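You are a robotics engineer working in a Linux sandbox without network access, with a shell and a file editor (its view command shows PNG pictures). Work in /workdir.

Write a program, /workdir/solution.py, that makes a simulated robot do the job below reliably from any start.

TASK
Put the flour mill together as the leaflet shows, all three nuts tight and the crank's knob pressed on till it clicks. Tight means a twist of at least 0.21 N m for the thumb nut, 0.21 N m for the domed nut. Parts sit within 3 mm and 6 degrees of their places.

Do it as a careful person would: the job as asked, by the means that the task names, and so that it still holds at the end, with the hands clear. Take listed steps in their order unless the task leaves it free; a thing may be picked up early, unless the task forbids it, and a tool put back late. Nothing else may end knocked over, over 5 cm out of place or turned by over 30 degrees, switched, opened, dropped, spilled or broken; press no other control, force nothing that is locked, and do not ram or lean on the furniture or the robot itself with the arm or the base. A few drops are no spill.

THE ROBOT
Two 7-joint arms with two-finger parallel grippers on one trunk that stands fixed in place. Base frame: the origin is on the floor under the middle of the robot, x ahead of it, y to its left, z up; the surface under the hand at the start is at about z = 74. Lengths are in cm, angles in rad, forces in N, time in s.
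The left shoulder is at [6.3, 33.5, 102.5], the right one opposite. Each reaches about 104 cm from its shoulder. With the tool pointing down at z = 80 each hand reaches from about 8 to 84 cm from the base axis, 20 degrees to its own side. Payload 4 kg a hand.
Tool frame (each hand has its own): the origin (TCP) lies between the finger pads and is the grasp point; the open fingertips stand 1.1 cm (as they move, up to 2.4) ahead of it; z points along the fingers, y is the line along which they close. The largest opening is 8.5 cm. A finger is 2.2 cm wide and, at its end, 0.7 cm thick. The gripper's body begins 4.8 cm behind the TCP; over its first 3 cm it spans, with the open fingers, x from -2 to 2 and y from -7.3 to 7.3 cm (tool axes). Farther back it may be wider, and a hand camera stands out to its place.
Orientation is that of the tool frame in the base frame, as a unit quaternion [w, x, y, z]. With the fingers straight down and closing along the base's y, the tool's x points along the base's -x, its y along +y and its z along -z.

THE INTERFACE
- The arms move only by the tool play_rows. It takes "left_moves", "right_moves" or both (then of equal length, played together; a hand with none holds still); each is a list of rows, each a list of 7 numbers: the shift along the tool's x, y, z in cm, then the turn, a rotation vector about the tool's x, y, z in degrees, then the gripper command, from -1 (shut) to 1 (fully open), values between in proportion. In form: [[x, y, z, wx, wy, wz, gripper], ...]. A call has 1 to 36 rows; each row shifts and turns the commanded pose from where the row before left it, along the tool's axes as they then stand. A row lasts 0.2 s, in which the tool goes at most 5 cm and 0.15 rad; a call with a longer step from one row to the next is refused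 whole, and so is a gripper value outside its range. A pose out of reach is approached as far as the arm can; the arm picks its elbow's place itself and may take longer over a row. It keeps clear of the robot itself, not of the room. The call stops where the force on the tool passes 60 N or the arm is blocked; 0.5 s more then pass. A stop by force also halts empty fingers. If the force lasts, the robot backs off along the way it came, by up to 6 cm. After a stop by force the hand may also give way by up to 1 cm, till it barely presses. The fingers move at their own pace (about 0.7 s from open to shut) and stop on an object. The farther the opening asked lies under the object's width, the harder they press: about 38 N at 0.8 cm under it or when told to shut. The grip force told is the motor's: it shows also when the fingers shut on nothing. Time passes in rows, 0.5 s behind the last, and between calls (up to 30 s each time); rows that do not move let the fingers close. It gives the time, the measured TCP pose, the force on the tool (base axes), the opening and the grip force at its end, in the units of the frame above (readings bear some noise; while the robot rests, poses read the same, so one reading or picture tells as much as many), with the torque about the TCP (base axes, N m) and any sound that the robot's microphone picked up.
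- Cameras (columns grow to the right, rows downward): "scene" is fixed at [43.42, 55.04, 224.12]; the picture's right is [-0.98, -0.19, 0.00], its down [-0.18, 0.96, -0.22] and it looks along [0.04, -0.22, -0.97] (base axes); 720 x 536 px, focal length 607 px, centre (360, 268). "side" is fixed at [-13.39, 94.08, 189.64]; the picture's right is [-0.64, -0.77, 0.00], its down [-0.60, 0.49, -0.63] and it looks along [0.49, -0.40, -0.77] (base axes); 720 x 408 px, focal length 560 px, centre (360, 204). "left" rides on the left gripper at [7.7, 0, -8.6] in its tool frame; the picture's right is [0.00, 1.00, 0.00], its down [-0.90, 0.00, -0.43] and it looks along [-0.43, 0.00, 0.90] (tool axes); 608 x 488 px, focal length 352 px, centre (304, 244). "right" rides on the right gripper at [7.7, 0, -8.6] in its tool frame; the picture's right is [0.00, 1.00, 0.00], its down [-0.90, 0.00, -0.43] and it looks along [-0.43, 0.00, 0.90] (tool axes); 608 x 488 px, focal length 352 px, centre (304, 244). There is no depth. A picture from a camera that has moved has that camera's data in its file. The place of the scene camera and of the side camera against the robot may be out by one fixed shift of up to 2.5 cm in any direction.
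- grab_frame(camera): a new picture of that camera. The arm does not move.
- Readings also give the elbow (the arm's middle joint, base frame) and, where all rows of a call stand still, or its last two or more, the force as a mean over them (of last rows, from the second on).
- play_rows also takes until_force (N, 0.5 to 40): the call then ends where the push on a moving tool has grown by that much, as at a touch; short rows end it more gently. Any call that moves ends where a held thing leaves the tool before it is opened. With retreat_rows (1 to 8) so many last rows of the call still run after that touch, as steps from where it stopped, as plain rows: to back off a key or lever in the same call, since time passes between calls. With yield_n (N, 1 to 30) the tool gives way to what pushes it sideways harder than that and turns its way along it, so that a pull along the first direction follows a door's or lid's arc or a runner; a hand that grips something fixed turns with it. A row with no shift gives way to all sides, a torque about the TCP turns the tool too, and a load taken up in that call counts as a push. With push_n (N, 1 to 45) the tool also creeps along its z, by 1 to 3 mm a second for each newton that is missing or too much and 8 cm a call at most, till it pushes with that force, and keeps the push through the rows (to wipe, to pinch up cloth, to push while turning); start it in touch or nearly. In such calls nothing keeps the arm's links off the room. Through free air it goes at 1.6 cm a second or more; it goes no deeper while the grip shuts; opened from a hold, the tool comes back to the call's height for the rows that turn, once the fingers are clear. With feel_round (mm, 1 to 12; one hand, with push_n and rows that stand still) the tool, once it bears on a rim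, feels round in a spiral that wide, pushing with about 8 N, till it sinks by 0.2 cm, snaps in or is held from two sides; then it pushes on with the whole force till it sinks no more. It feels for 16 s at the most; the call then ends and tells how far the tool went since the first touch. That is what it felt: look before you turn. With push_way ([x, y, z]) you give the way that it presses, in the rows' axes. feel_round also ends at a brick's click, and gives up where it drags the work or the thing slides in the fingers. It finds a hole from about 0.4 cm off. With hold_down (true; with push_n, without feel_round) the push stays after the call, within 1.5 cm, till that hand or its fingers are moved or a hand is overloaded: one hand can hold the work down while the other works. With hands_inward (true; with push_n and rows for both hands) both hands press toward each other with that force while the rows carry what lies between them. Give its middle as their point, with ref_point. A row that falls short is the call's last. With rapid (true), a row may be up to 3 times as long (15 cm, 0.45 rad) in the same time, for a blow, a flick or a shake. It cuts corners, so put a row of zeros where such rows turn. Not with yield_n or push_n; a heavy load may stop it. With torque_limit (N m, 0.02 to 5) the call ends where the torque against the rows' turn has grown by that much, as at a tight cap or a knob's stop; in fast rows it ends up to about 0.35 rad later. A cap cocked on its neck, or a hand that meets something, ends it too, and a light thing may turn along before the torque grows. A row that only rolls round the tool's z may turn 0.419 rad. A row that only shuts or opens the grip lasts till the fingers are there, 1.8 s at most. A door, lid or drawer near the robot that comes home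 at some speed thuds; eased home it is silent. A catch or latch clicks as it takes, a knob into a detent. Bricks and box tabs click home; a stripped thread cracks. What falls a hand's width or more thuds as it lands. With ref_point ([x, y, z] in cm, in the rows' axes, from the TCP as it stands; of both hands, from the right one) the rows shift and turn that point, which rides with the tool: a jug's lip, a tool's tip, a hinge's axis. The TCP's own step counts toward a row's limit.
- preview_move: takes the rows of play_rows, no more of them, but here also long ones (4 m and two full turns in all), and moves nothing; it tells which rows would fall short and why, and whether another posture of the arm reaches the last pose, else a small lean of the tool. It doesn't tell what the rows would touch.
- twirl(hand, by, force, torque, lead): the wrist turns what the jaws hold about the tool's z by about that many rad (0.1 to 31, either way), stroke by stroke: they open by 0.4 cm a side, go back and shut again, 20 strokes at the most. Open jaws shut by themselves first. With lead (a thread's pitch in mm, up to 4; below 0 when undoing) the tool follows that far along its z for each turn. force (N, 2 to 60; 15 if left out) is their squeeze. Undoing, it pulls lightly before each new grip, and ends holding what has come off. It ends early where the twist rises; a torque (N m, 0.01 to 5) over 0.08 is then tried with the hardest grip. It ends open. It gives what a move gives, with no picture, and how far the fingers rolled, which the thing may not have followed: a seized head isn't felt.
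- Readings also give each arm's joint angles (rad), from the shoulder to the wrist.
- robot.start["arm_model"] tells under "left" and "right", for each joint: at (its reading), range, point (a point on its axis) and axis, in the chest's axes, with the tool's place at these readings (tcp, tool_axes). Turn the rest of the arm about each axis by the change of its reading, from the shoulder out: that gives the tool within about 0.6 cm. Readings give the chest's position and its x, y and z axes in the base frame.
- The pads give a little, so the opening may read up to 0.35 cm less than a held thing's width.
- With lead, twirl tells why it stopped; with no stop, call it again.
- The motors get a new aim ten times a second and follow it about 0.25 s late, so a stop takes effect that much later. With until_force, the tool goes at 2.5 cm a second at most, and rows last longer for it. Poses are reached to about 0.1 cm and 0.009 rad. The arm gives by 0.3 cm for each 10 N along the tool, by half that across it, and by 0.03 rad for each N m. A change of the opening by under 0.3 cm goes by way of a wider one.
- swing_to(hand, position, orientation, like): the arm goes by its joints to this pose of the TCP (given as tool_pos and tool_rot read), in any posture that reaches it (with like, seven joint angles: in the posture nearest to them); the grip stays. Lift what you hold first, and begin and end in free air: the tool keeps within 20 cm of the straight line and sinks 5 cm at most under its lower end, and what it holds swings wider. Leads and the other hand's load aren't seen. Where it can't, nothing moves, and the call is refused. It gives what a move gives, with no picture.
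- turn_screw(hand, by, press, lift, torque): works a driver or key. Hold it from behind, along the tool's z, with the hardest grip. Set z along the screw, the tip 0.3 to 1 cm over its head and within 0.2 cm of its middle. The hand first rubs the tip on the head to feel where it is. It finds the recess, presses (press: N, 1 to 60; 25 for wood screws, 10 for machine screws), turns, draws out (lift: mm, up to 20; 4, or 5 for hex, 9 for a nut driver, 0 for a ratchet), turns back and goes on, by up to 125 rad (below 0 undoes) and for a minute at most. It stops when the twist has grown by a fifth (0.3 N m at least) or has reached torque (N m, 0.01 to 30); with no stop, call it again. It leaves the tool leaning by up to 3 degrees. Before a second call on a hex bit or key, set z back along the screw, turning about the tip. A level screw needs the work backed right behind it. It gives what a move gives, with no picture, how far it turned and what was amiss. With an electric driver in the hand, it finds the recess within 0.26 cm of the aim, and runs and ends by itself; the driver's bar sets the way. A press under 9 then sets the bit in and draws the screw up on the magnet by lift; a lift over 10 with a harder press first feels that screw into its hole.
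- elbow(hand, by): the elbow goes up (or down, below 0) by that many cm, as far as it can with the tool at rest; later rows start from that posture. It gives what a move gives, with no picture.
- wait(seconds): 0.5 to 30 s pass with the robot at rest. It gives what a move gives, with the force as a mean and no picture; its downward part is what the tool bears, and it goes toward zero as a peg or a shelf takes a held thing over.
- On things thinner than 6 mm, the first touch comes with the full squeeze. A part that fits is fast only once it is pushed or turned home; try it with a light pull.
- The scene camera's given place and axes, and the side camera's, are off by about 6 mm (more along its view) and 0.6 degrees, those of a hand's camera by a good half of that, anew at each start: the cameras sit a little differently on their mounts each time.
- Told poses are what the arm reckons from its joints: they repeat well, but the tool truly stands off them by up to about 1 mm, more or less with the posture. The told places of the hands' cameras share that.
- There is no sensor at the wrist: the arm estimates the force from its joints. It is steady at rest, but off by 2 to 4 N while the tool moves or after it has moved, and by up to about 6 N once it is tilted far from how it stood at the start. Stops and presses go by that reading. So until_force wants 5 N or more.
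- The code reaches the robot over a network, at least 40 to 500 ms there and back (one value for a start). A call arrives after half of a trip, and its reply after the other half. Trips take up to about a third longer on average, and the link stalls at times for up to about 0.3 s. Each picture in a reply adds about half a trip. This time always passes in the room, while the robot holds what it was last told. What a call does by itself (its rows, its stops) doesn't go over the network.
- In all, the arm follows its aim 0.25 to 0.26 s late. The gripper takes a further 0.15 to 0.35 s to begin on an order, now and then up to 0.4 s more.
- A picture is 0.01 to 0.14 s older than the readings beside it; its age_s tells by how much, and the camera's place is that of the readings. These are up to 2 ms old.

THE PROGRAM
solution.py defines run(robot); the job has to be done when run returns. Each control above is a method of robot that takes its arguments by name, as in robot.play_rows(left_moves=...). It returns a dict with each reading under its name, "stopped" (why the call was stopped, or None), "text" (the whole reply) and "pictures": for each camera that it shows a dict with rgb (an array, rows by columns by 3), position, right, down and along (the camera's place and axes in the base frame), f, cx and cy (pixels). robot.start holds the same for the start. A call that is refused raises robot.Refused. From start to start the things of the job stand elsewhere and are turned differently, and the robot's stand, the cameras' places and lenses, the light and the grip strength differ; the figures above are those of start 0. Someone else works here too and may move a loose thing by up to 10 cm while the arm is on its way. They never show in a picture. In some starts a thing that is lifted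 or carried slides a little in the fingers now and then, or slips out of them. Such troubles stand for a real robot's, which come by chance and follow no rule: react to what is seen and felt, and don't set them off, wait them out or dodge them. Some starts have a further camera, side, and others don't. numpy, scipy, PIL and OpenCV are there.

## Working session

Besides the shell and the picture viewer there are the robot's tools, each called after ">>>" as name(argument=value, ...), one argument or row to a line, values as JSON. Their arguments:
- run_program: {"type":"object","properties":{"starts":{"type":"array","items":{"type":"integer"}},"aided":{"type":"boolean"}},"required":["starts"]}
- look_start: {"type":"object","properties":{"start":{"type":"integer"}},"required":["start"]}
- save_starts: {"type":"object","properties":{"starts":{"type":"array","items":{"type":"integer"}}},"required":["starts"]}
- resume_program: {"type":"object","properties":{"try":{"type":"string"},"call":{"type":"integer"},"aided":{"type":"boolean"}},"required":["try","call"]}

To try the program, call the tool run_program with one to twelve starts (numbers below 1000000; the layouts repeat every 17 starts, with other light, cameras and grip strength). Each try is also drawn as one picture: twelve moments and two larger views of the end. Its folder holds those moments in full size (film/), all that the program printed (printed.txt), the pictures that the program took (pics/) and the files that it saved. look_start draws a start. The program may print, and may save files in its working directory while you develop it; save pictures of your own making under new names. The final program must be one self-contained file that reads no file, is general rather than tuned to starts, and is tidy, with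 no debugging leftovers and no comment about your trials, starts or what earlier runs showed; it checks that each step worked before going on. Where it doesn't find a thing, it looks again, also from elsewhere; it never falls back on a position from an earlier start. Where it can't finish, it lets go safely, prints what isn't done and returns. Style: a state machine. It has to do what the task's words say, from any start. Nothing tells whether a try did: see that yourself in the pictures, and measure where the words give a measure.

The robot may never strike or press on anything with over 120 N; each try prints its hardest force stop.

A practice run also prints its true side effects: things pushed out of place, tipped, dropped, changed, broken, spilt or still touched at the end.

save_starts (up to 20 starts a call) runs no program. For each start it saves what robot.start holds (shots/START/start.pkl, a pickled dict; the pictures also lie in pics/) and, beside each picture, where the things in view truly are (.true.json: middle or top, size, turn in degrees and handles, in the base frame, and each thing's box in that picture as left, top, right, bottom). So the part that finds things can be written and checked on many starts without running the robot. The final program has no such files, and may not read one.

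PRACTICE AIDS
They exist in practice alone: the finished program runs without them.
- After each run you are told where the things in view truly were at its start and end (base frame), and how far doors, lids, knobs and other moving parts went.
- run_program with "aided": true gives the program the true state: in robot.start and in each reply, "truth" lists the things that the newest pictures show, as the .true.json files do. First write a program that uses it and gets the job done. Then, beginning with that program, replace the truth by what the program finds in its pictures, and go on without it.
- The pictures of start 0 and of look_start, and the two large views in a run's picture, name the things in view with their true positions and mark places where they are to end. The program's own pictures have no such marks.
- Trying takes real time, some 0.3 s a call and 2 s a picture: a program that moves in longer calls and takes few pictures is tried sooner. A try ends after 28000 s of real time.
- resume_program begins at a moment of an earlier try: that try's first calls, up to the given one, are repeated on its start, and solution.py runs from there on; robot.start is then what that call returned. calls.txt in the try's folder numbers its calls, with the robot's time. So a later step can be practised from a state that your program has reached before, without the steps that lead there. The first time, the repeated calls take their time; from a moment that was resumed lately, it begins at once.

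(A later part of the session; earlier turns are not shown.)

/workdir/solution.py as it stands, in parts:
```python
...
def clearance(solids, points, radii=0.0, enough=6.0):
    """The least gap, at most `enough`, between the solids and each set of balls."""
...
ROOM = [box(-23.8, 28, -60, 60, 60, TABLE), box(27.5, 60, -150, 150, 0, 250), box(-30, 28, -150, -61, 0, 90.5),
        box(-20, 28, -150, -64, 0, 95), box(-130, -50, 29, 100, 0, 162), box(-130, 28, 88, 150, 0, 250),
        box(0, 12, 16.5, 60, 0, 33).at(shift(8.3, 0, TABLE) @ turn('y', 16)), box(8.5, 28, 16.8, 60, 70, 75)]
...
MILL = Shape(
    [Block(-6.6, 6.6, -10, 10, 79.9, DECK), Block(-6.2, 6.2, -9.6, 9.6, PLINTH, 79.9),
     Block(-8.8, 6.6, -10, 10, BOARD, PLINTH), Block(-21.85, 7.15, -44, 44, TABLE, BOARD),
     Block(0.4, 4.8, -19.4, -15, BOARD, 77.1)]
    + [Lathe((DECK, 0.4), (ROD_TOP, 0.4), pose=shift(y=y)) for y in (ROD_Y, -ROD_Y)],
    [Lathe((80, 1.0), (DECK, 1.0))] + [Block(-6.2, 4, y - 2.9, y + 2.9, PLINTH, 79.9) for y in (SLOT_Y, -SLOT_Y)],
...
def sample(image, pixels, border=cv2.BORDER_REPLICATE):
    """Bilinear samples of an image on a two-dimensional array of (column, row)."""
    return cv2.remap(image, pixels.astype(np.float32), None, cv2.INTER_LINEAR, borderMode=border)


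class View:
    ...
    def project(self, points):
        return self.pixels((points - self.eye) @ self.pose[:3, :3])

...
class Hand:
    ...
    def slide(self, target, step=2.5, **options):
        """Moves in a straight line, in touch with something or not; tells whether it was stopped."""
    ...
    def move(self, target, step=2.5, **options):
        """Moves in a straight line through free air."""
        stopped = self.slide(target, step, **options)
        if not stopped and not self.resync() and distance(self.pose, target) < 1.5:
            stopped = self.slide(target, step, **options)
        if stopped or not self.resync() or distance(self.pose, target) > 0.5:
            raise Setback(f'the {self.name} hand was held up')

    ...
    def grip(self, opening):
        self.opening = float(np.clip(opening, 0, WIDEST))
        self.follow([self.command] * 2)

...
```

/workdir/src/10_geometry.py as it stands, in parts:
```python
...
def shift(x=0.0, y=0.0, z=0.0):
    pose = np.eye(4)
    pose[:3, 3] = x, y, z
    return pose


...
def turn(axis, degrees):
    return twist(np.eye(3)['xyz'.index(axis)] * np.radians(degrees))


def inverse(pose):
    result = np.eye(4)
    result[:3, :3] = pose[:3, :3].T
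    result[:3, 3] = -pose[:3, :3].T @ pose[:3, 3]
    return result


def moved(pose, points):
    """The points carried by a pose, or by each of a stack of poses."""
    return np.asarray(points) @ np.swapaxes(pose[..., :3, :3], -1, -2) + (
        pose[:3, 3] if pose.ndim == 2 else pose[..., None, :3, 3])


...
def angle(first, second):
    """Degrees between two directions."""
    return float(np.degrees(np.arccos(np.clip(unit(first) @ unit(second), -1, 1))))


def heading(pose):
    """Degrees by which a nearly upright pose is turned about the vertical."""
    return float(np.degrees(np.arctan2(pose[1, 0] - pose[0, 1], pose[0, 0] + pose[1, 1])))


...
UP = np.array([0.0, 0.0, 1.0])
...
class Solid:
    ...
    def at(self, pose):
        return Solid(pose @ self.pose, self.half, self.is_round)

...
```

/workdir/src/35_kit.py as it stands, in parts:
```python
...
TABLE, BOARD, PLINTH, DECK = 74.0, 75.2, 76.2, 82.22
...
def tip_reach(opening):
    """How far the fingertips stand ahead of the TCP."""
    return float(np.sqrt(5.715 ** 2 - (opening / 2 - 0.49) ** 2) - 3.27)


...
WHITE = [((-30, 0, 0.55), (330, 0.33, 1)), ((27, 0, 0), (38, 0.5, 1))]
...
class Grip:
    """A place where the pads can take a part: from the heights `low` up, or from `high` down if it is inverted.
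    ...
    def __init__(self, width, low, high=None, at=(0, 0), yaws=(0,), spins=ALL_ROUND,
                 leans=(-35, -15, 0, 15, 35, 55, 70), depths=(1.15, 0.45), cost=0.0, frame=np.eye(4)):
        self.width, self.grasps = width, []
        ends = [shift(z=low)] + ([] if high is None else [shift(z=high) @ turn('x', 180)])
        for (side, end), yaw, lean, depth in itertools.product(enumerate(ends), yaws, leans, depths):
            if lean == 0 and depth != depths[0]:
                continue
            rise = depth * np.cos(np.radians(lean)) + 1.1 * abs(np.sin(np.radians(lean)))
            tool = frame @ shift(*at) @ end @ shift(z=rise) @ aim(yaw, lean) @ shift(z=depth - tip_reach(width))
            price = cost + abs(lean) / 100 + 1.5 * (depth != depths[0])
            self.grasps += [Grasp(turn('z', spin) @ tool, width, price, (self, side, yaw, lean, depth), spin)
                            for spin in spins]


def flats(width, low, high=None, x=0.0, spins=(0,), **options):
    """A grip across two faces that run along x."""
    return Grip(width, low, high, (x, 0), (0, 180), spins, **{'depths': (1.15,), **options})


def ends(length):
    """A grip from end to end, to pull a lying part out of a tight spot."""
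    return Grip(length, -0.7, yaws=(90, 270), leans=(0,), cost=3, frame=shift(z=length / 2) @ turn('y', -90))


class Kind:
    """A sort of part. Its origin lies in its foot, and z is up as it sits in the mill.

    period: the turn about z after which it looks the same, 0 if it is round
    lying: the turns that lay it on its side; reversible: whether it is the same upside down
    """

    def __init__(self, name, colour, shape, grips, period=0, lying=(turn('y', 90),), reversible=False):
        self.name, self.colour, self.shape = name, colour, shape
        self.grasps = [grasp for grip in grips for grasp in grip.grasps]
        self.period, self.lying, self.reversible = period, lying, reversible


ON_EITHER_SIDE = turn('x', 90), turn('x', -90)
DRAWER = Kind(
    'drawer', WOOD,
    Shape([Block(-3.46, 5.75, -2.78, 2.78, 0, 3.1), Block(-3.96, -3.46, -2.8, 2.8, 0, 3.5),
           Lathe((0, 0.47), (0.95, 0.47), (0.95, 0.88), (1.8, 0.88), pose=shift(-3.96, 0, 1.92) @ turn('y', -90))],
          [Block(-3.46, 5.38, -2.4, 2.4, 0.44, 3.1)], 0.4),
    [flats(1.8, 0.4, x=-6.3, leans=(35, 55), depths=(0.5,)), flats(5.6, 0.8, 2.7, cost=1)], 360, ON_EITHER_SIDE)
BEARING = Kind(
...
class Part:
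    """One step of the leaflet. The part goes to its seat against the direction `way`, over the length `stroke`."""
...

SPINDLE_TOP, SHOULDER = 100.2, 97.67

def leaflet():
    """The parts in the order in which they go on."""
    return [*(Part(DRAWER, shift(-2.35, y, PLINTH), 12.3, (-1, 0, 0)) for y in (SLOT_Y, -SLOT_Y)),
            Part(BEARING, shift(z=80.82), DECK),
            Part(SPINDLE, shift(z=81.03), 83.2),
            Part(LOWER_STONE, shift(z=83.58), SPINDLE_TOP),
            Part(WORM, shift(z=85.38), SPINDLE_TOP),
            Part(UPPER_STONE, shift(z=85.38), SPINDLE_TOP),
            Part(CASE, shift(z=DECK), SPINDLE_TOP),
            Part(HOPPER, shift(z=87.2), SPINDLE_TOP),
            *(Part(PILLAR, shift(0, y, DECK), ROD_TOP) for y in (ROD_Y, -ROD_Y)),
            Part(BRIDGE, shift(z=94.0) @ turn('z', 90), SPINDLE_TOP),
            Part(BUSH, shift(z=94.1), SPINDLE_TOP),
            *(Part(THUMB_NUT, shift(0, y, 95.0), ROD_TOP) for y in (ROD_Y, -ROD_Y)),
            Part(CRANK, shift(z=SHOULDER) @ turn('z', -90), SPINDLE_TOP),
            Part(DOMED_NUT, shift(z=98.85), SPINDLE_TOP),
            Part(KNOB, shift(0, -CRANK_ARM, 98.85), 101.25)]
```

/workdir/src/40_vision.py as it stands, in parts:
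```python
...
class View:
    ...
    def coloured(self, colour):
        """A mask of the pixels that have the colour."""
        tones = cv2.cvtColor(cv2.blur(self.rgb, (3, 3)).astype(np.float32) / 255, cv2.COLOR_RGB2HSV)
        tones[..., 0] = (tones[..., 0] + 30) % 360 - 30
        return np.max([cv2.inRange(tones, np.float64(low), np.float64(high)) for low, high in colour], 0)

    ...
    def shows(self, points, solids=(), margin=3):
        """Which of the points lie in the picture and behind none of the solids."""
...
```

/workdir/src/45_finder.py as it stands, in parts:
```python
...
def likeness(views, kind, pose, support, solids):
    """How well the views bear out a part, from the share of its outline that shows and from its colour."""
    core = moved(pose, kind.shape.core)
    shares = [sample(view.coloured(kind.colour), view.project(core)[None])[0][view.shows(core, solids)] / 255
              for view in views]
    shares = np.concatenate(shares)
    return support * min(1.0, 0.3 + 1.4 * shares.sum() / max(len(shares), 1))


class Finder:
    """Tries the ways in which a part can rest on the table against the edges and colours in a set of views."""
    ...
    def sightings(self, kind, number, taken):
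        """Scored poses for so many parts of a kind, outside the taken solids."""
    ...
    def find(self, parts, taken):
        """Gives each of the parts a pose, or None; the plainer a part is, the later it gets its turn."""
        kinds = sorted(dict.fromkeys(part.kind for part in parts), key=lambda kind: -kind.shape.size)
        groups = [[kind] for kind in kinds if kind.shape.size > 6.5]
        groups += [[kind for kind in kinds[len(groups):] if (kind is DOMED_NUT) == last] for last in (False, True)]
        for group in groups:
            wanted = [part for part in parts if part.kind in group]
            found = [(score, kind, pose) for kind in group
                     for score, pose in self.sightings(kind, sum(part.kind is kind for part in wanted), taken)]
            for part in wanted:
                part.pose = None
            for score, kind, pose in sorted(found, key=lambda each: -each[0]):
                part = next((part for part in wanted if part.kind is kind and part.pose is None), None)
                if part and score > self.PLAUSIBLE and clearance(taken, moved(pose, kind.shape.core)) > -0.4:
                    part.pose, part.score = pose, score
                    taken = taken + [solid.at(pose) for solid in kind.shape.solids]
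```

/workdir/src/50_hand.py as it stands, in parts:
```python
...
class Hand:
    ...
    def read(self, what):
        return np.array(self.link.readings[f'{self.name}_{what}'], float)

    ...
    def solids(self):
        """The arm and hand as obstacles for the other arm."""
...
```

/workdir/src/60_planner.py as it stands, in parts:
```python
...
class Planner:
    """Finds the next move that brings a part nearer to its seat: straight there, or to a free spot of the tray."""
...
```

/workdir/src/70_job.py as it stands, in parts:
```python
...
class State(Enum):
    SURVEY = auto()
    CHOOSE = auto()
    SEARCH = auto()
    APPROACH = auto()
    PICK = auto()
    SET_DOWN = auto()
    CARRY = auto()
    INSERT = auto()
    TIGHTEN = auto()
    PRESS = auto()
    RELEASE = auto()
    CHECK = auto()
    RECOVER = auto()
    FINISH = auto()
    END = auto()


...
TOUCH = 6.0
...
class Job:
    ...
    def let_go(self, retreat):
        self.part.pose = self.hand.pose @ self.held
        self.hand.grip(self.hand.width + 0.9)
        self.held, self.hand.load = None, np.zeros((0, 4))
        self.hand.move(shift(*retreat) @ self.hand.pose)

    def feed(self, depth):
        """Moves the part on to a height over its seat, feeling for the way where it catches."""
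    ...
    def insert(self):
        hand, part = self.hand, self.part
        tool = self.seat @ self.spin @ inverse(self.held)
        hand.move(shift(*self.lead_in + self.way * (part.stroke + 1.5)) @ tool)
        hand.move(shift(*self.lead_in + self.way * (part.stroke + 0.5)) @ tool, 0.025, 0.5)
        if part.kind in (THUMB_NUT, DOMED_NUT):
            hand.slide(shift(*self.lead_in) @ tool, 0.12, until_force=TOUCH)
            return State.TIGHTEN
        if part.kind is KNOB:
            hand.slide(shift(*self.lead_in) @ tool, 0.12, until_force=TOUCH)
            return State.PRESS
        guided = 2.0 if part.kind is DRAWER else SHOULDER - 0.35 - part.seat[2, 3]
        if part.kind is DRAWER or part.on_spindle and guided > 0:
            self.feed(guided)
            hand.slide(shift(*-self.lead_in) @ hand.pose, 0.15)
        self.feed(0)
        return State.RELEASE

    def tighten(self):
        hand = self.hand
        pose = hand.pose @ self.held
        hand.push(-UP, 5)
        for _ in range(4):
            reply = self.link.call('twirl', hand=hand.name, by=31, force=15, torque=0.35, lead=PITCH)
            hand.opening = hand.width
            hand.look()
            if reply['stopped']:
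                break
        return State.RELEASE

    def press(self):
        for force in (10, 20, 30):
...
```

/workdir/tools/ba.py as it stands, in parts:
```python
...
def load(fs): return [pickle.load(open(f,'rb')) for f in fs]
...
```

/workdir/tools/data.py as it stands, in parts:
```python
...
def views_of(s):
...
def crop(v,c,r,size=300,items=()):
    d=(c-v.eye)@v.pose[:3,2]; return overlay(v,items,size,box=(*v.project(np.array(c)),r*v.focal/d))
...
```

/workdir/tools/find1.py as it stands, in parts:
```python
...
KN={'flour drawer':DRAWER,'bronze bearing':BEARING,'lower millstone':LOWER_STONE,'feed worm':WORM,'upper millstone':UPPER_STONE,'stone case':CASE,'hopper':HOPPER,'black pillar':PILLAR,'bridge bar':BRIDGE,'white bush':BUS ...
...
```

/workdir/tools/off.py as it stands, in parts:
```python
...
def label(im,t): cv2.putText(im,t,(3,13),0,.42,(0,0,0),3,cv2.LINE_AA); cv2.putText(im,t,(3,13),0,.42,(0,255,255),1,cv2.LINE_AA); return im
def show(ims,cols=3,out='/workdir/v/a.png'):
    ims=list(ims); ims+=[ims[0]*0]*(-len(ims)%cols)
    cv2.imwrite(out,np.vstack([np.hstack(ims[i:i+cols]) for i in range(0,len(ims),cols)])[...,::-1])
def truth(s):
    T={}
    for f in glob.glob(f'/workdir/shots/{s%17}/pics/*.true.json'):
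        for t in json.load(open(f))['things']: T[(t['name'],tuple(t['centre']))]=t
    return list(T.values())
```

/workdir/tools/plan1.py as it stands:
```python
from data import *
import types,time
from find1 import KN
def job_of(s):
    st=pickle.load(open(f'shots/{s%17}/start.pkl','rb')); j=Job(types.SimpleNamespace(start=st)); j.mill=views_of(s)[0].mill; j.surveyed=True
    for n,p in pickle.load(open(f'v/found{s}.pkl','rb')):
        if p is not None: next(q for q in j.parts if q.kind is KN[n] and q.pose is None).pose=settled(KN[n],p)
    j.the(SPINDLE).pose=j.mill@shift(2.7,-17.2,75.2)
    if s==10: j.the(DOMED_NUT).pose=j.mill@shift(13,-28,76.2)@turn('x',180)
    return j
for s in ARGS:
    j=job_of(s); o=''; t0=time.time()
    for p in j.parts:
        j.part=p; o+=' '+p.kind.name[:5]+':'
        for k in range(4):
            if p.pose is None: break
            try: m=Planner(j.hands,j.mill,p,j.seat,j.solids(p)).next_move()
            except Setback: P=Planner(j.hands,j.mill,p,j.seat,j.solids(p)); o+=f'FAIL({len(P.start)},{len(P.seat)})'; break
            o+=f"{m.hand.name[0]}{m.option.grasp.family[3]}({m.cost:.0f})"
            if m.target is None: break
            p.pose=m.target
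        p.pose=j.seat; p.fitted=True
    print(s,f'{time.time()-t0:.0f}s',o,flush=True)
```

View /workdir/start0/pics/000_scene.png

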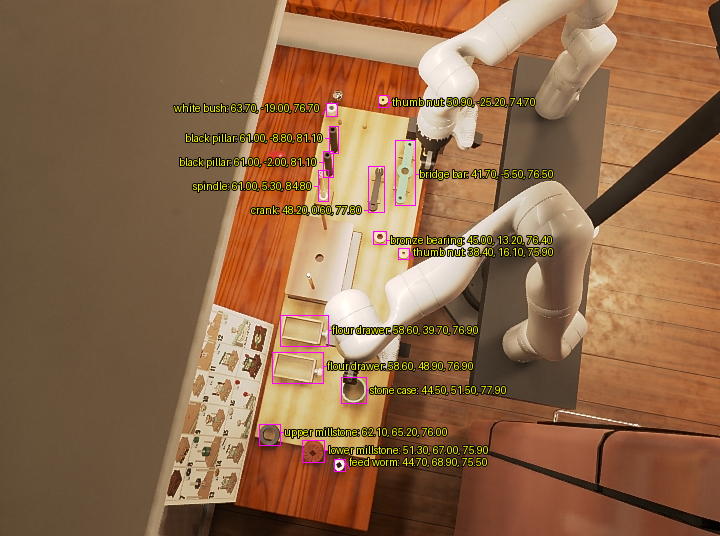

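```bash
cd /workdir && cat tools/off.py tools/data.py tools/find1.py && ls v/found* && cat > tools/t1.py <<'E'
import sys; A=sys.argv[1:]; sys.argv=sys.argv[:1]
from plan1 import *
for s in map(int,A):
    j=job_of(s)
    for p in j.parts[:2]:
        j.part=p
        P=Planner(j.hands,j.mill,p,j.seat,j.solids(p))
        print(s,moved(inverse(j.mill),p.centre).round(1),heading(p.pose),len(P.grasps))
        f=lambda d:[(k[0].name[0],k[1][0].width,k[1][1:],round(o.cost,1)) for k,o in d.items()]
        print(' start',f(P.start)); print(' seat',f(P.seat))
E
export OMP_NUM_THREADS=1 OPENBLAS_NUM_THREADS=1; python tools/t1.py 0 9 10
```

```text
import glob,pickle,sys,re,json
for f in sorted(glob.glob('/workdir/src/*.py')): exec(compile(open(f).read(),f,'exec'))
np.set_printoptions(suppress=True,precision=3,linewidth=170)
def lv(f):
    d=pickle.load(open(f,'rb')); T=d['told']
    v=View(dict(right=T[:3,0],down=T[:3,1],along=T[:3,2],position=T[:3,3],rgb=cv2.imdecode(d['png'],1),f=d['focal'],cx=d['middle'][0]+.5,cy=d['middle'][1]+.5))
    v.pose=d['pose']; v.d=d; v.tool=T@inverse(CAMERA_MOUNT); v.file=f
    if 'width' in d: v.blockers=[s.at(v.tool) for s in hand_solids(d['width'])]
    return v
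def overlay(v,items,size=600,pad=15,box=None,dots=True):
    P=[v.trace(s,p,sol)[1] for s,p,sol in items]; P=np.vstack(P) if P else np.zeros((0,2))
    if box is None:
        if len(P): c=(P.min(0)+P.max(0))/2; r=(P.max(0)-P.min(0)).max()/2+pad
        else: c=np.array([304,244]); r=304
    else: c=np.array(box[:2]); r=box[2]
    k=size/2/r; A=np.array([[k,0,size/2-k*c[0]],[0,k,size/2-k*c[1]]])
    im=cv2.warpAffine(v.rgb,A,(size,size),flags=cv2.INTER_CUBIC)
    if dots:
      for p in P: cv2.circle(im,tuple(np.round((A@[*p,1])*8).astype(int)),8 if size>=400 else 5,(0,120,255),-1,cv2.LINE_AA,3)
    return im
def label(im,t): cv2.putText(im,t,(3,13),0,.42,(0,0,0),3,cv2.LINE_AA); cv2.putText(im,t,(3,13),0,.42,(0,255,255),1,cv2.LINE_AA); return im
def show(ims,cols=3,out='/workdir/v/a.png'):
    ims=list(ims); ims+=[ims[0]*0]*(-len(ims)%cols)
    cv2.imwrite(out,np.vstack([np.hstack(ims[i:i+cols]) for i in range(0,len(ims),cols)])[...,::-1])
def truth(s):
    T={}
    for f in glob.glob(f'/workdir/shots/{s%17}/pics/*.true.json'):
        for t in json.load(open(f))['things']: T[(t['name'],tuple(t['centre']))]=t
    return list(T.values())
from joint import *
import os
CX=pickle.load(open('/workdir/v/cal2.pkl','rb'))[0]
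def views_of(s):
    r=[r for r in glob.glob('runs/00[56]_*') if r.endswith(f'start{s}')]
    if not r: return []
    r=r[0]; V=[]
    for f in sorted(glob.glob(r+'/v*.pkl')):
        v=lv(f); v.pose=v.told@se(CX[r+v.d['tag'][0]]); v.mill=shift(*CX[r][:2])@v.d['mill']; V.append(v)
    if s==0:
        for f in sorted(glob.glob('runs/003_start0/[lr]_*.pkl')):
            v=View(pickle.load(open(f,'rb')),se(CX[r+os.path.basename(f)[0]])); v.file=f; v.mill=V[0].mill; v.tool=v.told@inverse(CAMERA_MOUNT); v.blockers=[q.at(v.tool) for q in hand_solids(8.5)]; V.append(v)
    return V
STARTS=[0,1,2,3,4,5,7,8,9,10,11,13,14,15]
def crop(v,c,r,size=300,items=()):
    d=(c-v.eye)@v.pose[:3,2]; return overlay(v,items,size,box=(*v.project(np.array(c)),r*v.focal/d))
ARGS=[int(a) for a in sys.argv[1:] if a.isdigit()]
from data import *
import time,types
KN={'flour drawer':DRAWER,'bronze bearing':BEARING,'lower millstone':LOWER_STONE,'feed worm':WORM,'upper millstone':UPPER_STONE,'stone case':CASE,'hopper':HOPPER,'black pillar':PILLAR,'bridge bar':BRIDGE,'white bush':BUSH,'thumb nut':THUMB_NUT,'crank':CRANK,'dn':DOMED_NUT,'kn':KNOB}
for s in (ARGS if __name__=="__main__" else []):
    V=[v for v in views_of(s) if '003' not in v.file[:9]]; mill=V[0].mill; sol=[q.at(mill) for q in MILL.solids[:2]+ROOM[6:7]]
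    t0=time.time(); F=Finder(V,mill,sol); T=truth(s)
    P=[types.SimpleNamespace(kind=k,n=n,pose=None) for n,k in KN.items() for _ in range(2 if k in(DRAWER,PILLAR,THUMB_NUT) else 1)]
    F.find(P,[q.at(mill@shift(2.7,-17.2,75.2)) for q in SPINDLE.shape.solids]+[q.at(mill) for q in STAND.solids]); o=''
    for p in P:
        if p.pose is None: o+=f' [{p.n} MISSING]'; continue
        c=moved(p.pose,p.kind.shape.centre); o+=f' {p.score*100:.0f}'; tilt=angle(p.pose[:3,2],UP)
        t=min([t for t in T if t['name']==p.n],key=lambda t:np.linalg.norm(t['centre']-c),default=None)
        if t and (np.linalg.norm(t['centre']-c)>.35 or abs(tilt-t['tilt'])>4): o+=f" [{p.n} {(c-t['centre']).round(1)} {tilt:.0f}/{t['tilt']}]"
        if not t: o+=f'({tilt:.0f})'
    print(s,f'{time.time()-t0:.0f}s',o); pickle.dump([(p.n,p.pose) for p in P],open(f'v/found{s}.pkl','wb'))
v/found0.pkl
v/found1.pkl
v/found10.pkl
v/found11.pkl
v/found13.pkl
v/found14.pkl
v/found15.pkl
v/found2.pkl
v/found3.pkl
v/found4.pkl
v/found5.pkl
v/found7.pkl
v/found8.pkl
v/found9.pkl
0 [ 0.3 26.4 77. ] -0.03484450203345251 25
 start [('l', 5.6, (0, 0, 35, 1.15), np.float64(2.0)), ('l', 5.6, (0, 0, 15, 1.15), np.float64(2.0)), ('l', 5.6, (0, 0, 0, 1.15), np.float64(1.8)), ('l', 5.6, (0, 180, 15, 1.15), np.float64(1.8)), ('l', 5.6, (0, 180, -15, 1.15), np.float64(1.5)), ('l', 5.6, (0, 180, 0, 1.15), np.float64(1.5))]
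 seat [('r', 1.8, (0, 0, 55, 0.5), np.float64(1.1)), ('r', 1.8, (0, 0, 35, 0.5), np.float64(0.9))]
0 [ 0.3 17.2 77. ] -0.020669702903539557 25
 start [('l', 5.6, (0, 180, 15, 1.15), np.float64(4.4)), ('l', 5.6, (0, 0, 15, 1.15), np.float64(4.3)), ('l', 5.6, (0, 0, 0, 1.15), np.float64(4.0)), ('l', 5.6, (0, 180, -15, 1.15), np.float64(4.0)), ('l', 5.6, (0, 180, 0, 1.15), np.float64(3.8))]
 seat [('r', 1.8, (0, 0, 55, 0.5), np.float64(1.5)), ('r', 1.8, (0, 0, 35, 0.5), np.float64(1.2))]
9 [ 0.2 17.2 77. ] -0.054143171491805205 25
 start [('l', 5.6, (0, 0, 15, 1.15), np.float64(4.3)), ('l', 5.6, (0, 180, 0, 1.15), np.float64(4.2)), ('l', 5.6, (0, 0, 0, 1.15), np.float64(4.1)), ('l', 5.6, (0, 180, -15, 1.15), np.float64(4.1))]
 seat [('r', 1.8, (0, 0, 35, 0.5), np.float64(1.0)), ('r', 1.8, (0, 0, 55, 0.5), np.float64(0.9))]
9 [ 0.2 26.4 77. ] -0.022397335539585558 25
 start [('l', 5.6, (0, 0, 35, 1.15), np.float64(2.1)), ('l', 5.6, (0, 0, 15, 1.15), np.float64(2.0)), ('l', 5.6, (0, 0, 0, 1.15), np.float64(1.9)), ('l', 5.6, (0, 180, 0, 1.15), np.float64(1.8)), ('l', 5.6, (0, 180, -15, 1.15), np.float64(1.6))]
 seat [('l', 1.8, (0, 0, 35, 0.5), np.float64(3.1)), ('r', 1.8, (0, 0, 55, 0.5), np.float64(1.4)), ('r', 1.8, (0, 0, 35, 0.5), np.float64(0.9))]
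10 [ 0.3 26.4 77. ] 0.050538879279291 25
 start [('l', 5.6, (0, 0, 35, 1.15), np.float64(2.2)), ('l', 5.6, (0, 0, 15, 1.15), np.float64(2.1)), ('l', 5.6, (0, 0, 0, 1.15), np.float64(1.9)), ('l', 5.6, (0, 180, -15, 1.15), np.float64(1.6)), ('l', 5.6, (0, 180, 15, 1.15), np.float64(1.5)), ('l', 5.6, (0, 180, 0, 1.15), np.float64(1.4))]
 seat []
10 [ 0.3 17.2 77. ] 0.0033883156738436014 25
 start [('l', 5.6, (0, 0, 15, 1.15), np.float64(4.5)), ('l', 5.6, (0, 180, -15, 1.15), np.float64(4.1)), ('l', 5.6, (0, 0, 0, 1.15), np.float64(4.1)), ('l', 5.6, (0, 180, 15, 1.15), np.float64(3.9)), ('l', 5.6, (0, 180, 0, 1.15), np.float64(3.6))]
 seat [('r', 1.8, (0, 0, 55, 0.5), np.float64(1.2)), ('r', 1.8, (0, 0, 35, 0.5), np.float64(1.0))]
```

```bash
cd /workdir && python - <<'E'
import re
f='src/35_kit.py'; s=open(f).read()
s=s.replace("[flats(1.8, 0.4, x=-6.3, leans=(35, 55), depths=(0.5,)), flats(5.6, 0.8, 2.7, cost=1)], 360, ON_EITHER_SIDE)","[flats(5.6, 1.0, x=-2.3), flats(5.6, 1.0, 2.5, x=2, cost=1)], 360, ON_EITHER_SIDE)")
s=s.replace("Part(DRAWER, shift(-2.35, y, PLINTH), 12.3","Part(DRAWER, shift(-2.35 - DRAWER_AJAR, y, PLINTH), 12.3")
s=s.replace("SPINDLE_TOP, SHOULDER = 100.2, 97.67","SPINDLE_TOP, SHOULDER, DRAWER_AJAR = 100.2, 97.67, 4.55")
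open(f,'w').write(s)
E
cat > tools/t2.py <<'E'
from data import *
ims=[]
for s in (9,10):
    V=views_of(s)
    for t in truth(s):
        if t['name']=='thumb nut':
            c=np.array(t['centre']); print(s,moved(inverse(V[0].mill),c),t['tilt'])
            W=sorted([v for v in V if v.shows(c[None],margin=30)[0]],key=lambda v:np.linalg.norm(v.eye-c))
            ims+=[label(crop(v,c,6),str(s)) for v in W[:2]]
show(ims,4)
E
python tools/t2.py
```

```text
9 [ -9.095 -14.124  75.9  ] 0
9 [11.205 -0.924 74.7  ] 0
10 [  9.099 -22.489  75.3  ] 90
10 [  1.699 -45.889  74.7  ] 0
```

View /workdir/v/a.png

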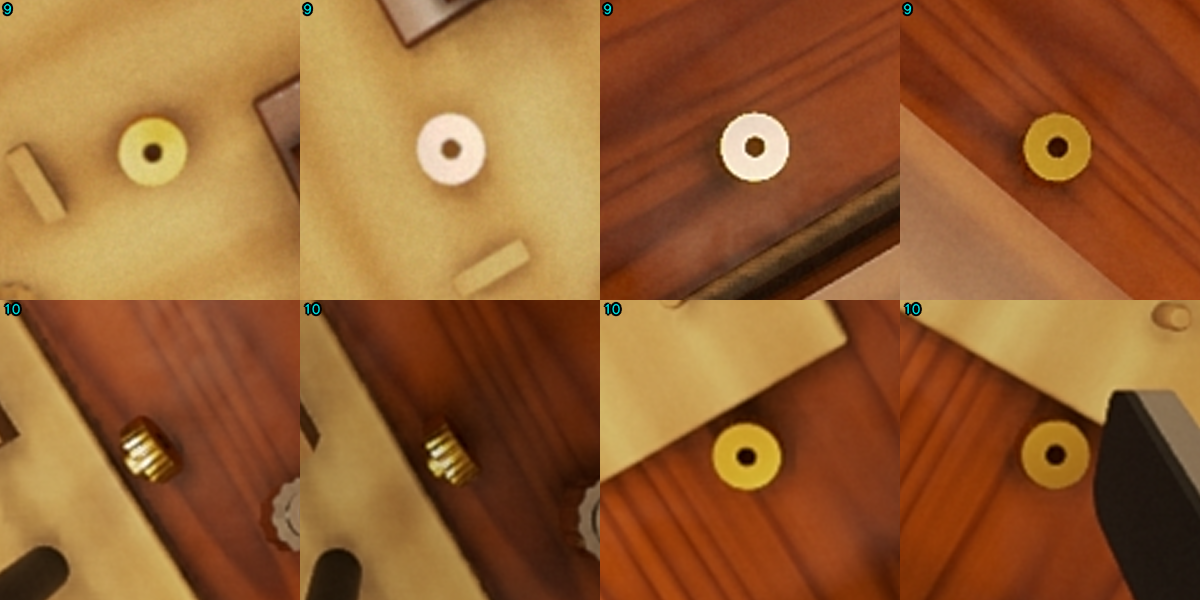

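```bash
cd /workdir && python - <<'E'
f='src/35_kit.py'; s=open(f).read()
s=s.replace("leans=(-35, -15, 0, 15, 35, 55, 70), depths","leans=(-35, -15, 0, 15, 25, 35, 55, 70), depths")
s=s.replace('''def ends(length):
    """A grip from end to end, to pull a lying part out of a tight spot."""
    return Grip(length, -0.7, yaws=(90, 270), leans=(0,), cost=3, frame=shift(z=length / 2) @ turn('y', -90))
''','''def ends(length):
    """Grips from end to end, to pull a lying part out of a tight spot."""
    return [Grip(length, low, yaws=(90, 270), leans=(0,), cost=4 + 2 * low, frame=shift(z=length / 2) @ turn('y', -90))
            for low in (-0.7, 0.05)]
''')
s=s.replace(", ends(",", *ends(")
open(f,'w').write(s)
E
export OMP_NUM_THREADS=1 OPENBLAS_NUM_THREADS=1; (python tools/plan1.py 0 1 2 3 4 5 7 > /tmp/a.txt 2>&1 & python tools/plan1.py 8 9 10 11 13 14 15 >/tmp/b.txt 2>&1; wait); cat /tmp/a.txt /tmp/b.txt
```

```text
0 14s  drawe:l0(2) drawe:FAIL(13,0) beari:l0(1) spind:l0(1) lower:l0(10)r-35(2) feed :l-35(3) upper:l-35(3) stone:l-35(4) hoppe:l55(2) pilla:l-15(2) pilla:l15(2) bridg:l-35(0) bush:r-35(2) thumb:r0(7)l0(1) thumb:l0(1) crank:l0(1) domed:r0(7)l0(1) knob:r-35(7)r-35(1)
1 8s  drawe:l0(5) drawe:l0(2) beari:l-15(1) spind:l0(1) lower:l-15(11)r55(2) feed :l-35(7) upper:l-35(4) stone:l-35(5) hoppe:l35(2) pilla:l0(2) pilla:l0(2) bridg:l25(0) bush:l0(1) thumb:l0(1) thumb: crank:l-15(8) domed:l0(1) knob:l0(1)
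2 12s  drawe:l0(6) drawe:l0(3) beari:l0(0) spind:l0(0) lower:l15(11)l-35(5) feed :r55(4) upper:l-35(5) stone:l-35(9) hoppe:l35(2) pilla:l0(1) pilla:l0(1) bridg:l25(0) bush:l70(18)r-35(12)r-35(2) thumb:l0(1) thumb:l0(2) crank:r35(2) domed:l0(0) knob:l0(0)
3 14s  drawe:FAIL(0,6) drawe:l0(3) beari:l-15(1) spind:l0(0) lower:l-35(4) feed :r-35(3) upper:l-35(4) stone:l-35(5) hoppe:l35(2) pilla:l0(1) pilla:l0(1) bridg:l25(0) bush:l0(1) thumb:l0(1) thumb:l0(2) crank:l-15(8)l0(1) domed:r-15(7)l0(1) knob:l0(1)
4 15s  drawe:l0(4) drawe:l0(2) beari:r-35(1) spind:l0(0) lower:l-35(5) feed :l-35(3) upper:l0(8)r-35(2) stone:l-35(4) hoppe:l55(2) pilla:l-15(1) pilla:l-15(2) bridg:l-35(1) bush:l0(1) thumb:l0(1) thumb:r0(7)l0(1) crank:r35(8)l0(1) domed:l0(0) knob:l0(1)
5 11s  drawe:l-15(4) drawe:l-15(1) beari:r-35(1) spind:l-15(1) lower:l0(9)l-35(3) feed :l-35(3) upper:l55(3) stone:l-35(4) hoppe:l55(2) pilla:l-15(2) pilla:l25(2) bridg:l-35(1) bush:l-15(1) thumb:l15(8)l0(1) thumb:l0(1) crank:l0(1) domed:r-15(7)l0(1) knob:l-15(1)
7 15s  drawe:l0(2) drawe:l0(5) beari:l0(1) spind:l0(0) lower:l0(9)r-35(2) feed :l-35(3) upper:l0(8)r-35(2) stone:l-35(4) hoppe:l55(2) pilla:l-15(2) pilla:l15(2) bridg:l-35(0) bush:l70(18)r-35(11)l0(1) thumb:r0(7)l0(1) thumb:l0(1) crank:l-15(2) domed:l0(1) knob:l0(1)
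8 14s  drawe:l0(6) drawe:l0(4) beari:l0(1) spind:l0(0) lower:l-15(10)r55(3) feed :l-35(5) upper:l-35(5) stone:r70(5) hoppe:l0(7)l35(2) pilla:l0(1) pilla:l0(1) bridg:l25(0) bush:l70(17)r-35(12)r-35(2) thumb:l0(1) thumb:l0(1) crank:l-15(3) domed:l0(1) knob:l0(0)
9 26s  drawe:l-15(4) drawe:FAIL(14,0) beari:l0(0) spind:l-15(1) lower:l-35(2) feed :l-35(3) upper:l15(9)r55(2) stone:l-35(3) hoppe:l55(2) pilla:l-35(2) pilla:l35(2) bridg:l-35(1) bush:l-15(1) thumb:l0(1) thumb:FAIL(0,1) crank:r55(12)l-35(2) domed:l0(4) knob:r70(16)l70(14)l-15(1)
10 16s  drawe:l0(4) drawe:l0(6) beari:l0(1) spind:l0(0) lower:l-35(5) feed :l-35(5) upper:l-35(5) stone:l-35(9) hoppe:l35(2) pilla:l0(1) pilla:l0(1) bridg:l25(0) bush:l0(1) thumb:l0(1) thumb:r0(21)r-35(13)l0(3) crank:l55(2) domed:r-35(15)r55(13)l0(2) knob:l0(0)
11 11s  drawe:l0(2) drawe:FAIL(0,8) beari:l0(0) spind:l0(0) lower:l-35(6) feed :l-35(4) upper:l-35(4) stone:l0(10)l-35(5) hoppe:l35(2) pilla:l0(1) pilla:l0(1) bridg:l25(0) bush:l0(1) thumb:r-15(7)l0(1) thumb:l0(2) crank:l0(0) domed:l0(0) knob:l0(1)
13 35s  drawe:l0(5) drawe:l0(2) beari:l-15(1) spind:l0(0) lower:l-35(4) feed :r70(4) upper:l0(9)r-35(2) stone:l-35(5) hoppe:l35(2) pilla:l0(1) pilla:l0(1) bridg:l25(0) bush:l0(1) thumb:l0(1) thumb:l0(1) crank:l70(23)l-35(14)l15(1) domed:r-15(7)l0(1) knob:l-15(1)
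14 11s  drawe:FAIL(0,11) drawe:l0(5) beari:l0(1) spind:l0(0) lower:l-15(11)r-35(2) feed :l-35(3) upper:l-35(3) stone:l-35(5) hoppe:r-35(2) pilla:l0(1) pilla:l0(1) bridg:l25(0) bush:l0(1) thumb:l0(1) thumb:l0(1) crank:l0(0) domed:l0(0) knob:l0(1)
15 18s  drawe:l0(2) drawe:l-15(5) beari:r25(2) spind:l0(0) lower:l0(9)r55(2) feed :l-35(3) upper:l-35(3) stone:l0(9)l-35(4) hoppe:l35(2) pilla:l-15(1) pilla:l-15(2) bridg:l-35(0) bush:l0(16)r15(9)l0(1) thumb:l0(1) thumb:r15(7)l0(1) crank:l0(0) domed:l0(0) knob:r70(16)l70(14)l0(1)
```

```bash
cd /workdir && cat > tools/t2.py <<'E'
from data import *
from find1 import KN
ims=[]
for s in (3,11,14):
    V=views_of(s); F=[p for n,p in pickle.load(open(f'v/found{s}.pkl','rb')) if n=='flour drawer']
    for t in truth(s):
        if t['name']=='flour drawer':
            c=np.array(t['centre']); m=moved(inverse(V[0].mill),c); print(s,m,t['tilt'],t['yaw'])
            if abs(m[0]-.3)<.3 and min(abs(m[1]-17.2),abs(m[1]-26.4))<.3: continue
            W=sorted([v for v in V if v.shows(c[None],margin=60)[0]],key=lambda v:np.linalg.norm(v.eye-c))
            ims+=[label(crop(v,c,11,400,[(DRAWER.shape,p,()) for p in F]),str(s)) for v in W[:2]]
show(ims,3)
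E
python tools/t2.py
```

```text
3 [ 0.357 17.146 76.9  ] 0 -90.0
3 [ 0.357 26.346 76.9  ] 0 -90.0
11 [12.272  3.59  75.7  ] 0 -3.0
11 [ 0.272 26.39  76.9  ] 0 -90.0
14 [ 0.279 17.183 76.9  ] 0 -90.0
14 [-11.721  46.083  76.5  ] 14 -96.0
```

View /workdir/v/a.png

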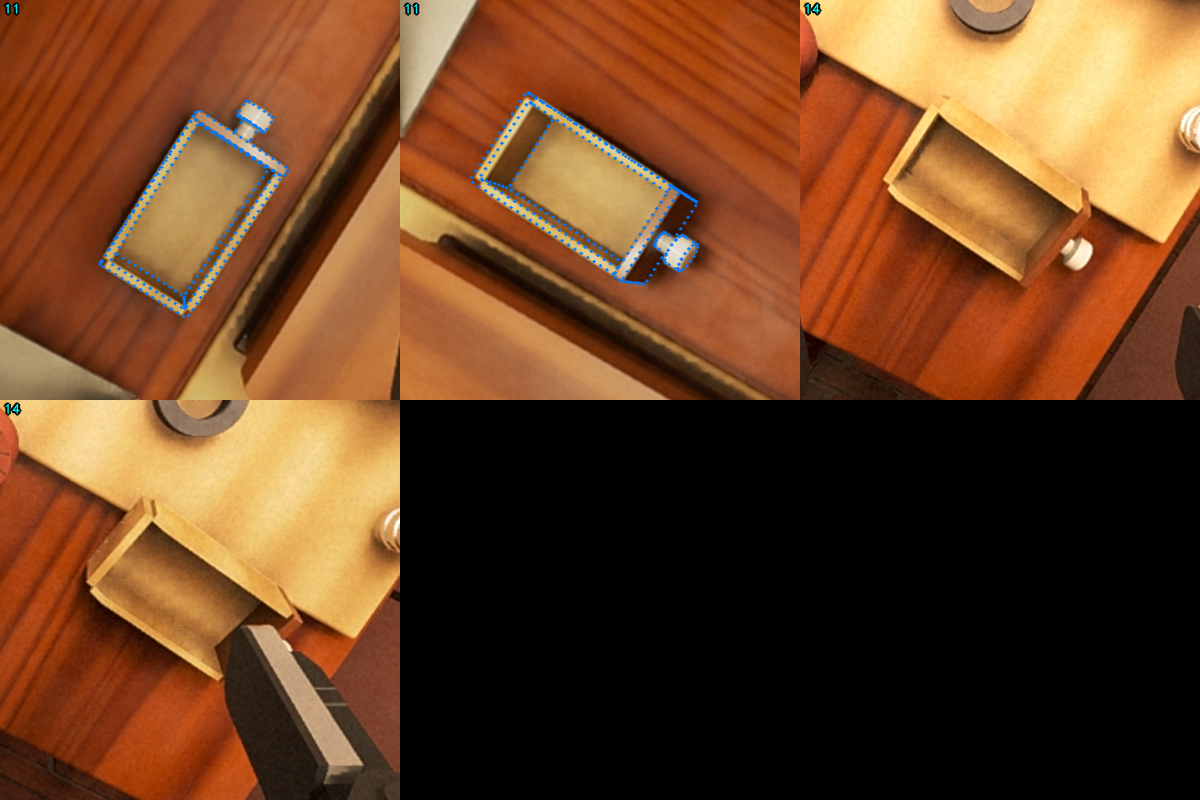

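```bash
cd /workdir && export OMP_NUM_THREADS=1 OPENBLAS_NUM_THREADS=1; (python tools/find1.py 3 1 10 > /tmp/a.txt 2>&1 & python tools/find1.py 14 13 9 >/tmp/b.txt 2>&1; wait); cat /tmp/a.txt /tmp/b.txt
cat > tools/t3.py <<'E'
from data import *
for s in (3,14):
    V=[v for v in views_of(s) if '003' not in v.file[:9]]; mill=V[0].mill; sol=[q.at(mill) for q in MILL.solids[:2]+ROOM[6:7]]
    F=Finder(V,mill,sol)
    for sc,p in F.sightings(DRAWER,2,[]): print(s,round(sc,2),moved(inverse(mill)@p,DRAWER.shape.centre).round(1),round(heading(p)),round(angle(p[:3,2],UP)))
E
python tools/t3.py
```

```text
3 32s  66 57 77 87 63 88 80 75 91 90 67 80 83 67 60 54(0) 66(0)
1 23s  74 73 70 66 70 90 86 84 83 79 76 84 76 72 70 51(0) 64(0)
10 22s  75 73 76 82 70 87 79 86 91 89 79 85 72 38 72 36(0) 80(0)
14 47s  70 58 [flour drawer [ 1.7 -0.   0. ] 1/0] 79 69 61 89 83 50 89 87 81 83 81 81 72 52(0) 75(0)
13 34s  79 73 74 87 61 75 84 87 93 90 81 82 83 83 63 48(28) 73(0)
9 22s  69 67 76 83 76 74 84 79 88 83 72 77 81 77 58 51(0) 50(90)
3 0.57 [ 0.2 17.2 76.9] 0 1
3 0.66 [ 0.2 26.4 77. ] 0 0
3 0.53 [ 2.1 17.2 77. ] 180 0
3 0.53 [ 2.2 26.4 77. ] -180 1
3 0.26 [ 2.  26.4 77. ] 0 1
3 0.3 [ 4.2 26.4 76.9] -180 1
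14 0.7 [ 0.2 17.2 76.9] 0 0
14 0.58 [ 2.  17.2 76.9] -180 1
14 0.26 [ 3.8 17.2 76.9] -180 1
14 0.28 [ 1.8 17.2 77. ] 0 0
14 0.31 [-9.8 46.4 77. ] 174 2
14 0.34 [-11.6  46.5  77. ] -6 1
14 0.54 [-11.7  46.1  76.5] -6 14
14 0.43 [-9.9 45.9 76.5] 174 14
14 0.25 [-9.2 47.2 76.7] 173 7
14 0.25 [-8.2 45.8 76.5] 174 14
14 0.29 [-10.2  48.3  77. ] 174 32
14 0.28 [-10.   44.4  77.2] 173 32
14 0.22 [ 1.4 16.7 78. ] -174 90
14 0.15 [-9.8 -6.3 78.9] 90 91
14 0.14 [ 6.  38.8 78. ] -90 90
14 0.29 [ 6.9  5.2 85. ] -90 91
14 0.08 [ 5.9 36.6 78. ] -90 90
14 0.11 [ 5.9 34.  78. ] 89 90
14 0.47 [ 2.  17.  76.9] 64 180
14 0.53 [ 0.2 17.1 76.9] -81 180
14 0.3 [-9.8 46.8 76.9] 151 177
14 0.11 [ 4.1 41.  75.7] -130 180
14 0.26 [ 3.6 15.8 77. ] 120 179
14 0.36 [-11.7  45.9  76.9] 151 179
```

```bash
cd /workdir && python - <<'E'
f='src/35_kit.py'; s=open(f).read()
s=s.replace('''    lying: the turns that lay it on its side; reversible: whether it is the same upside down
    """

    def __init__(self, name, colour, shape, grips, period=0, lying=(turn('y', 90),), reversible=False):
        self.name, self.colour, self.shape = name, colour, shape
''','''    lying: the turns that lay it on its side; reversible: whether it is the same upside down
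    mark: points and their colour that tell it from a lookalike, if that is not simply its whole body
    """

    def __init__(self, name, colour, shape, grips, period=0, lying=(turn('y', 90),), reversible=False, mark=None):
        self.name, self.colour, self.shape, self.mark = name, colour, shape, mark or (shape.core, colour)
''')
s=s.replace("[flats(5.6, 1.0, x=-2.3), flats(5.6, 1.0, 2.5, x=2, cost=1)], 360, ON_EITHER_SIDE)",
"""[flats(5.6, 1.0, x=-2.3), flats(5.6, 1.7, x=-2.3, cost=1), flats(5.6, 1.0, 2.5, x=2, cost=1),
     *(Grip(0.45, 1.5, at=(0.5, y), yaws=(0, 180), spins=(0,), depths=(1.15,), cost=2) for y in (2.59, -2.59))],
    360, ON_EITHER_SIDE, mark=(np.array([[x, y, 2.4] for x in (-5.5, -5.2) for y in (-0.4, 0, 0.4)]), WHITE))""")
open(f,'w').write(s)
f='src/45_finder.py'; s=open(f).read()
s=s.replace('''    core = moved(pose, kind.shape.core)
    shares = [sample(view.coloured(kind.colour), view.project(core)[None])[0][view.shows(core, solids)] / 255
              for view in views]
    shares = np.concatenate(shares)
''','''    points, colour = moved(pose, kind.mark[0]), kind.mark[1]
    shares = np.concatenate([sample(view.coloured(colour), view.project(points)[None])[0][view.shows(points, solids)]
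                             for view in views]) / 255
''')
s=s.replace('''                if part and score > self.PLAUSIBLE and clearance(taken, moved(pose, kind.shape.core)) > -0.4:
''','''                overlap = np.mean(clearance(taken, moved(pose, kind.shape.core)[:, None]) < 0)
                if part and score > self.PLAUSIBLE and overlap < 0.15:
''')
open(f,'w').write(s)
f='src/70_job.py'; s=open(f).read()
s=s.replace("    PRESS = auto()\n","    PRESS = auto()\n    SHUT = auto()\n")
s=s.replace('''        self.feed(0)
        return State.RELEASE
''','''        self.feed(0)
        return State.SHUT if part.kind is DRAWER else State.RELEASE

    def shut(self):
        """Lets go of a drawer that stands ajar, and pushes it home by its knob."""
        hand, part = self.hand, self.part
        tool = hand.pose
        tool[2, 3] = PLINTH + 1.2 + tip_reach(0)
        self.let_go(self.way * 5.5)
        hand.grip(0)
        hand.move(shift(*self.way * 5.2) @ tool)
        hand.slide(shift(*self.way * -0.6) @ tool, 0.15, until_force=TOUCH)
        part.pose = shift(*self.way * -DRAWER_AJAR) @ self.seat
        hand.move(shift(*self.way * 2 + HOVER * UP) @ hand.pose)
        return State.CHECK
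''')
open(f,'w').write(s)
E
cat src/*.py exp/dbg.py > solution.py; python -c "import ast;ast.parse(open('solution.py').read())"
```

```text
(no output)
```

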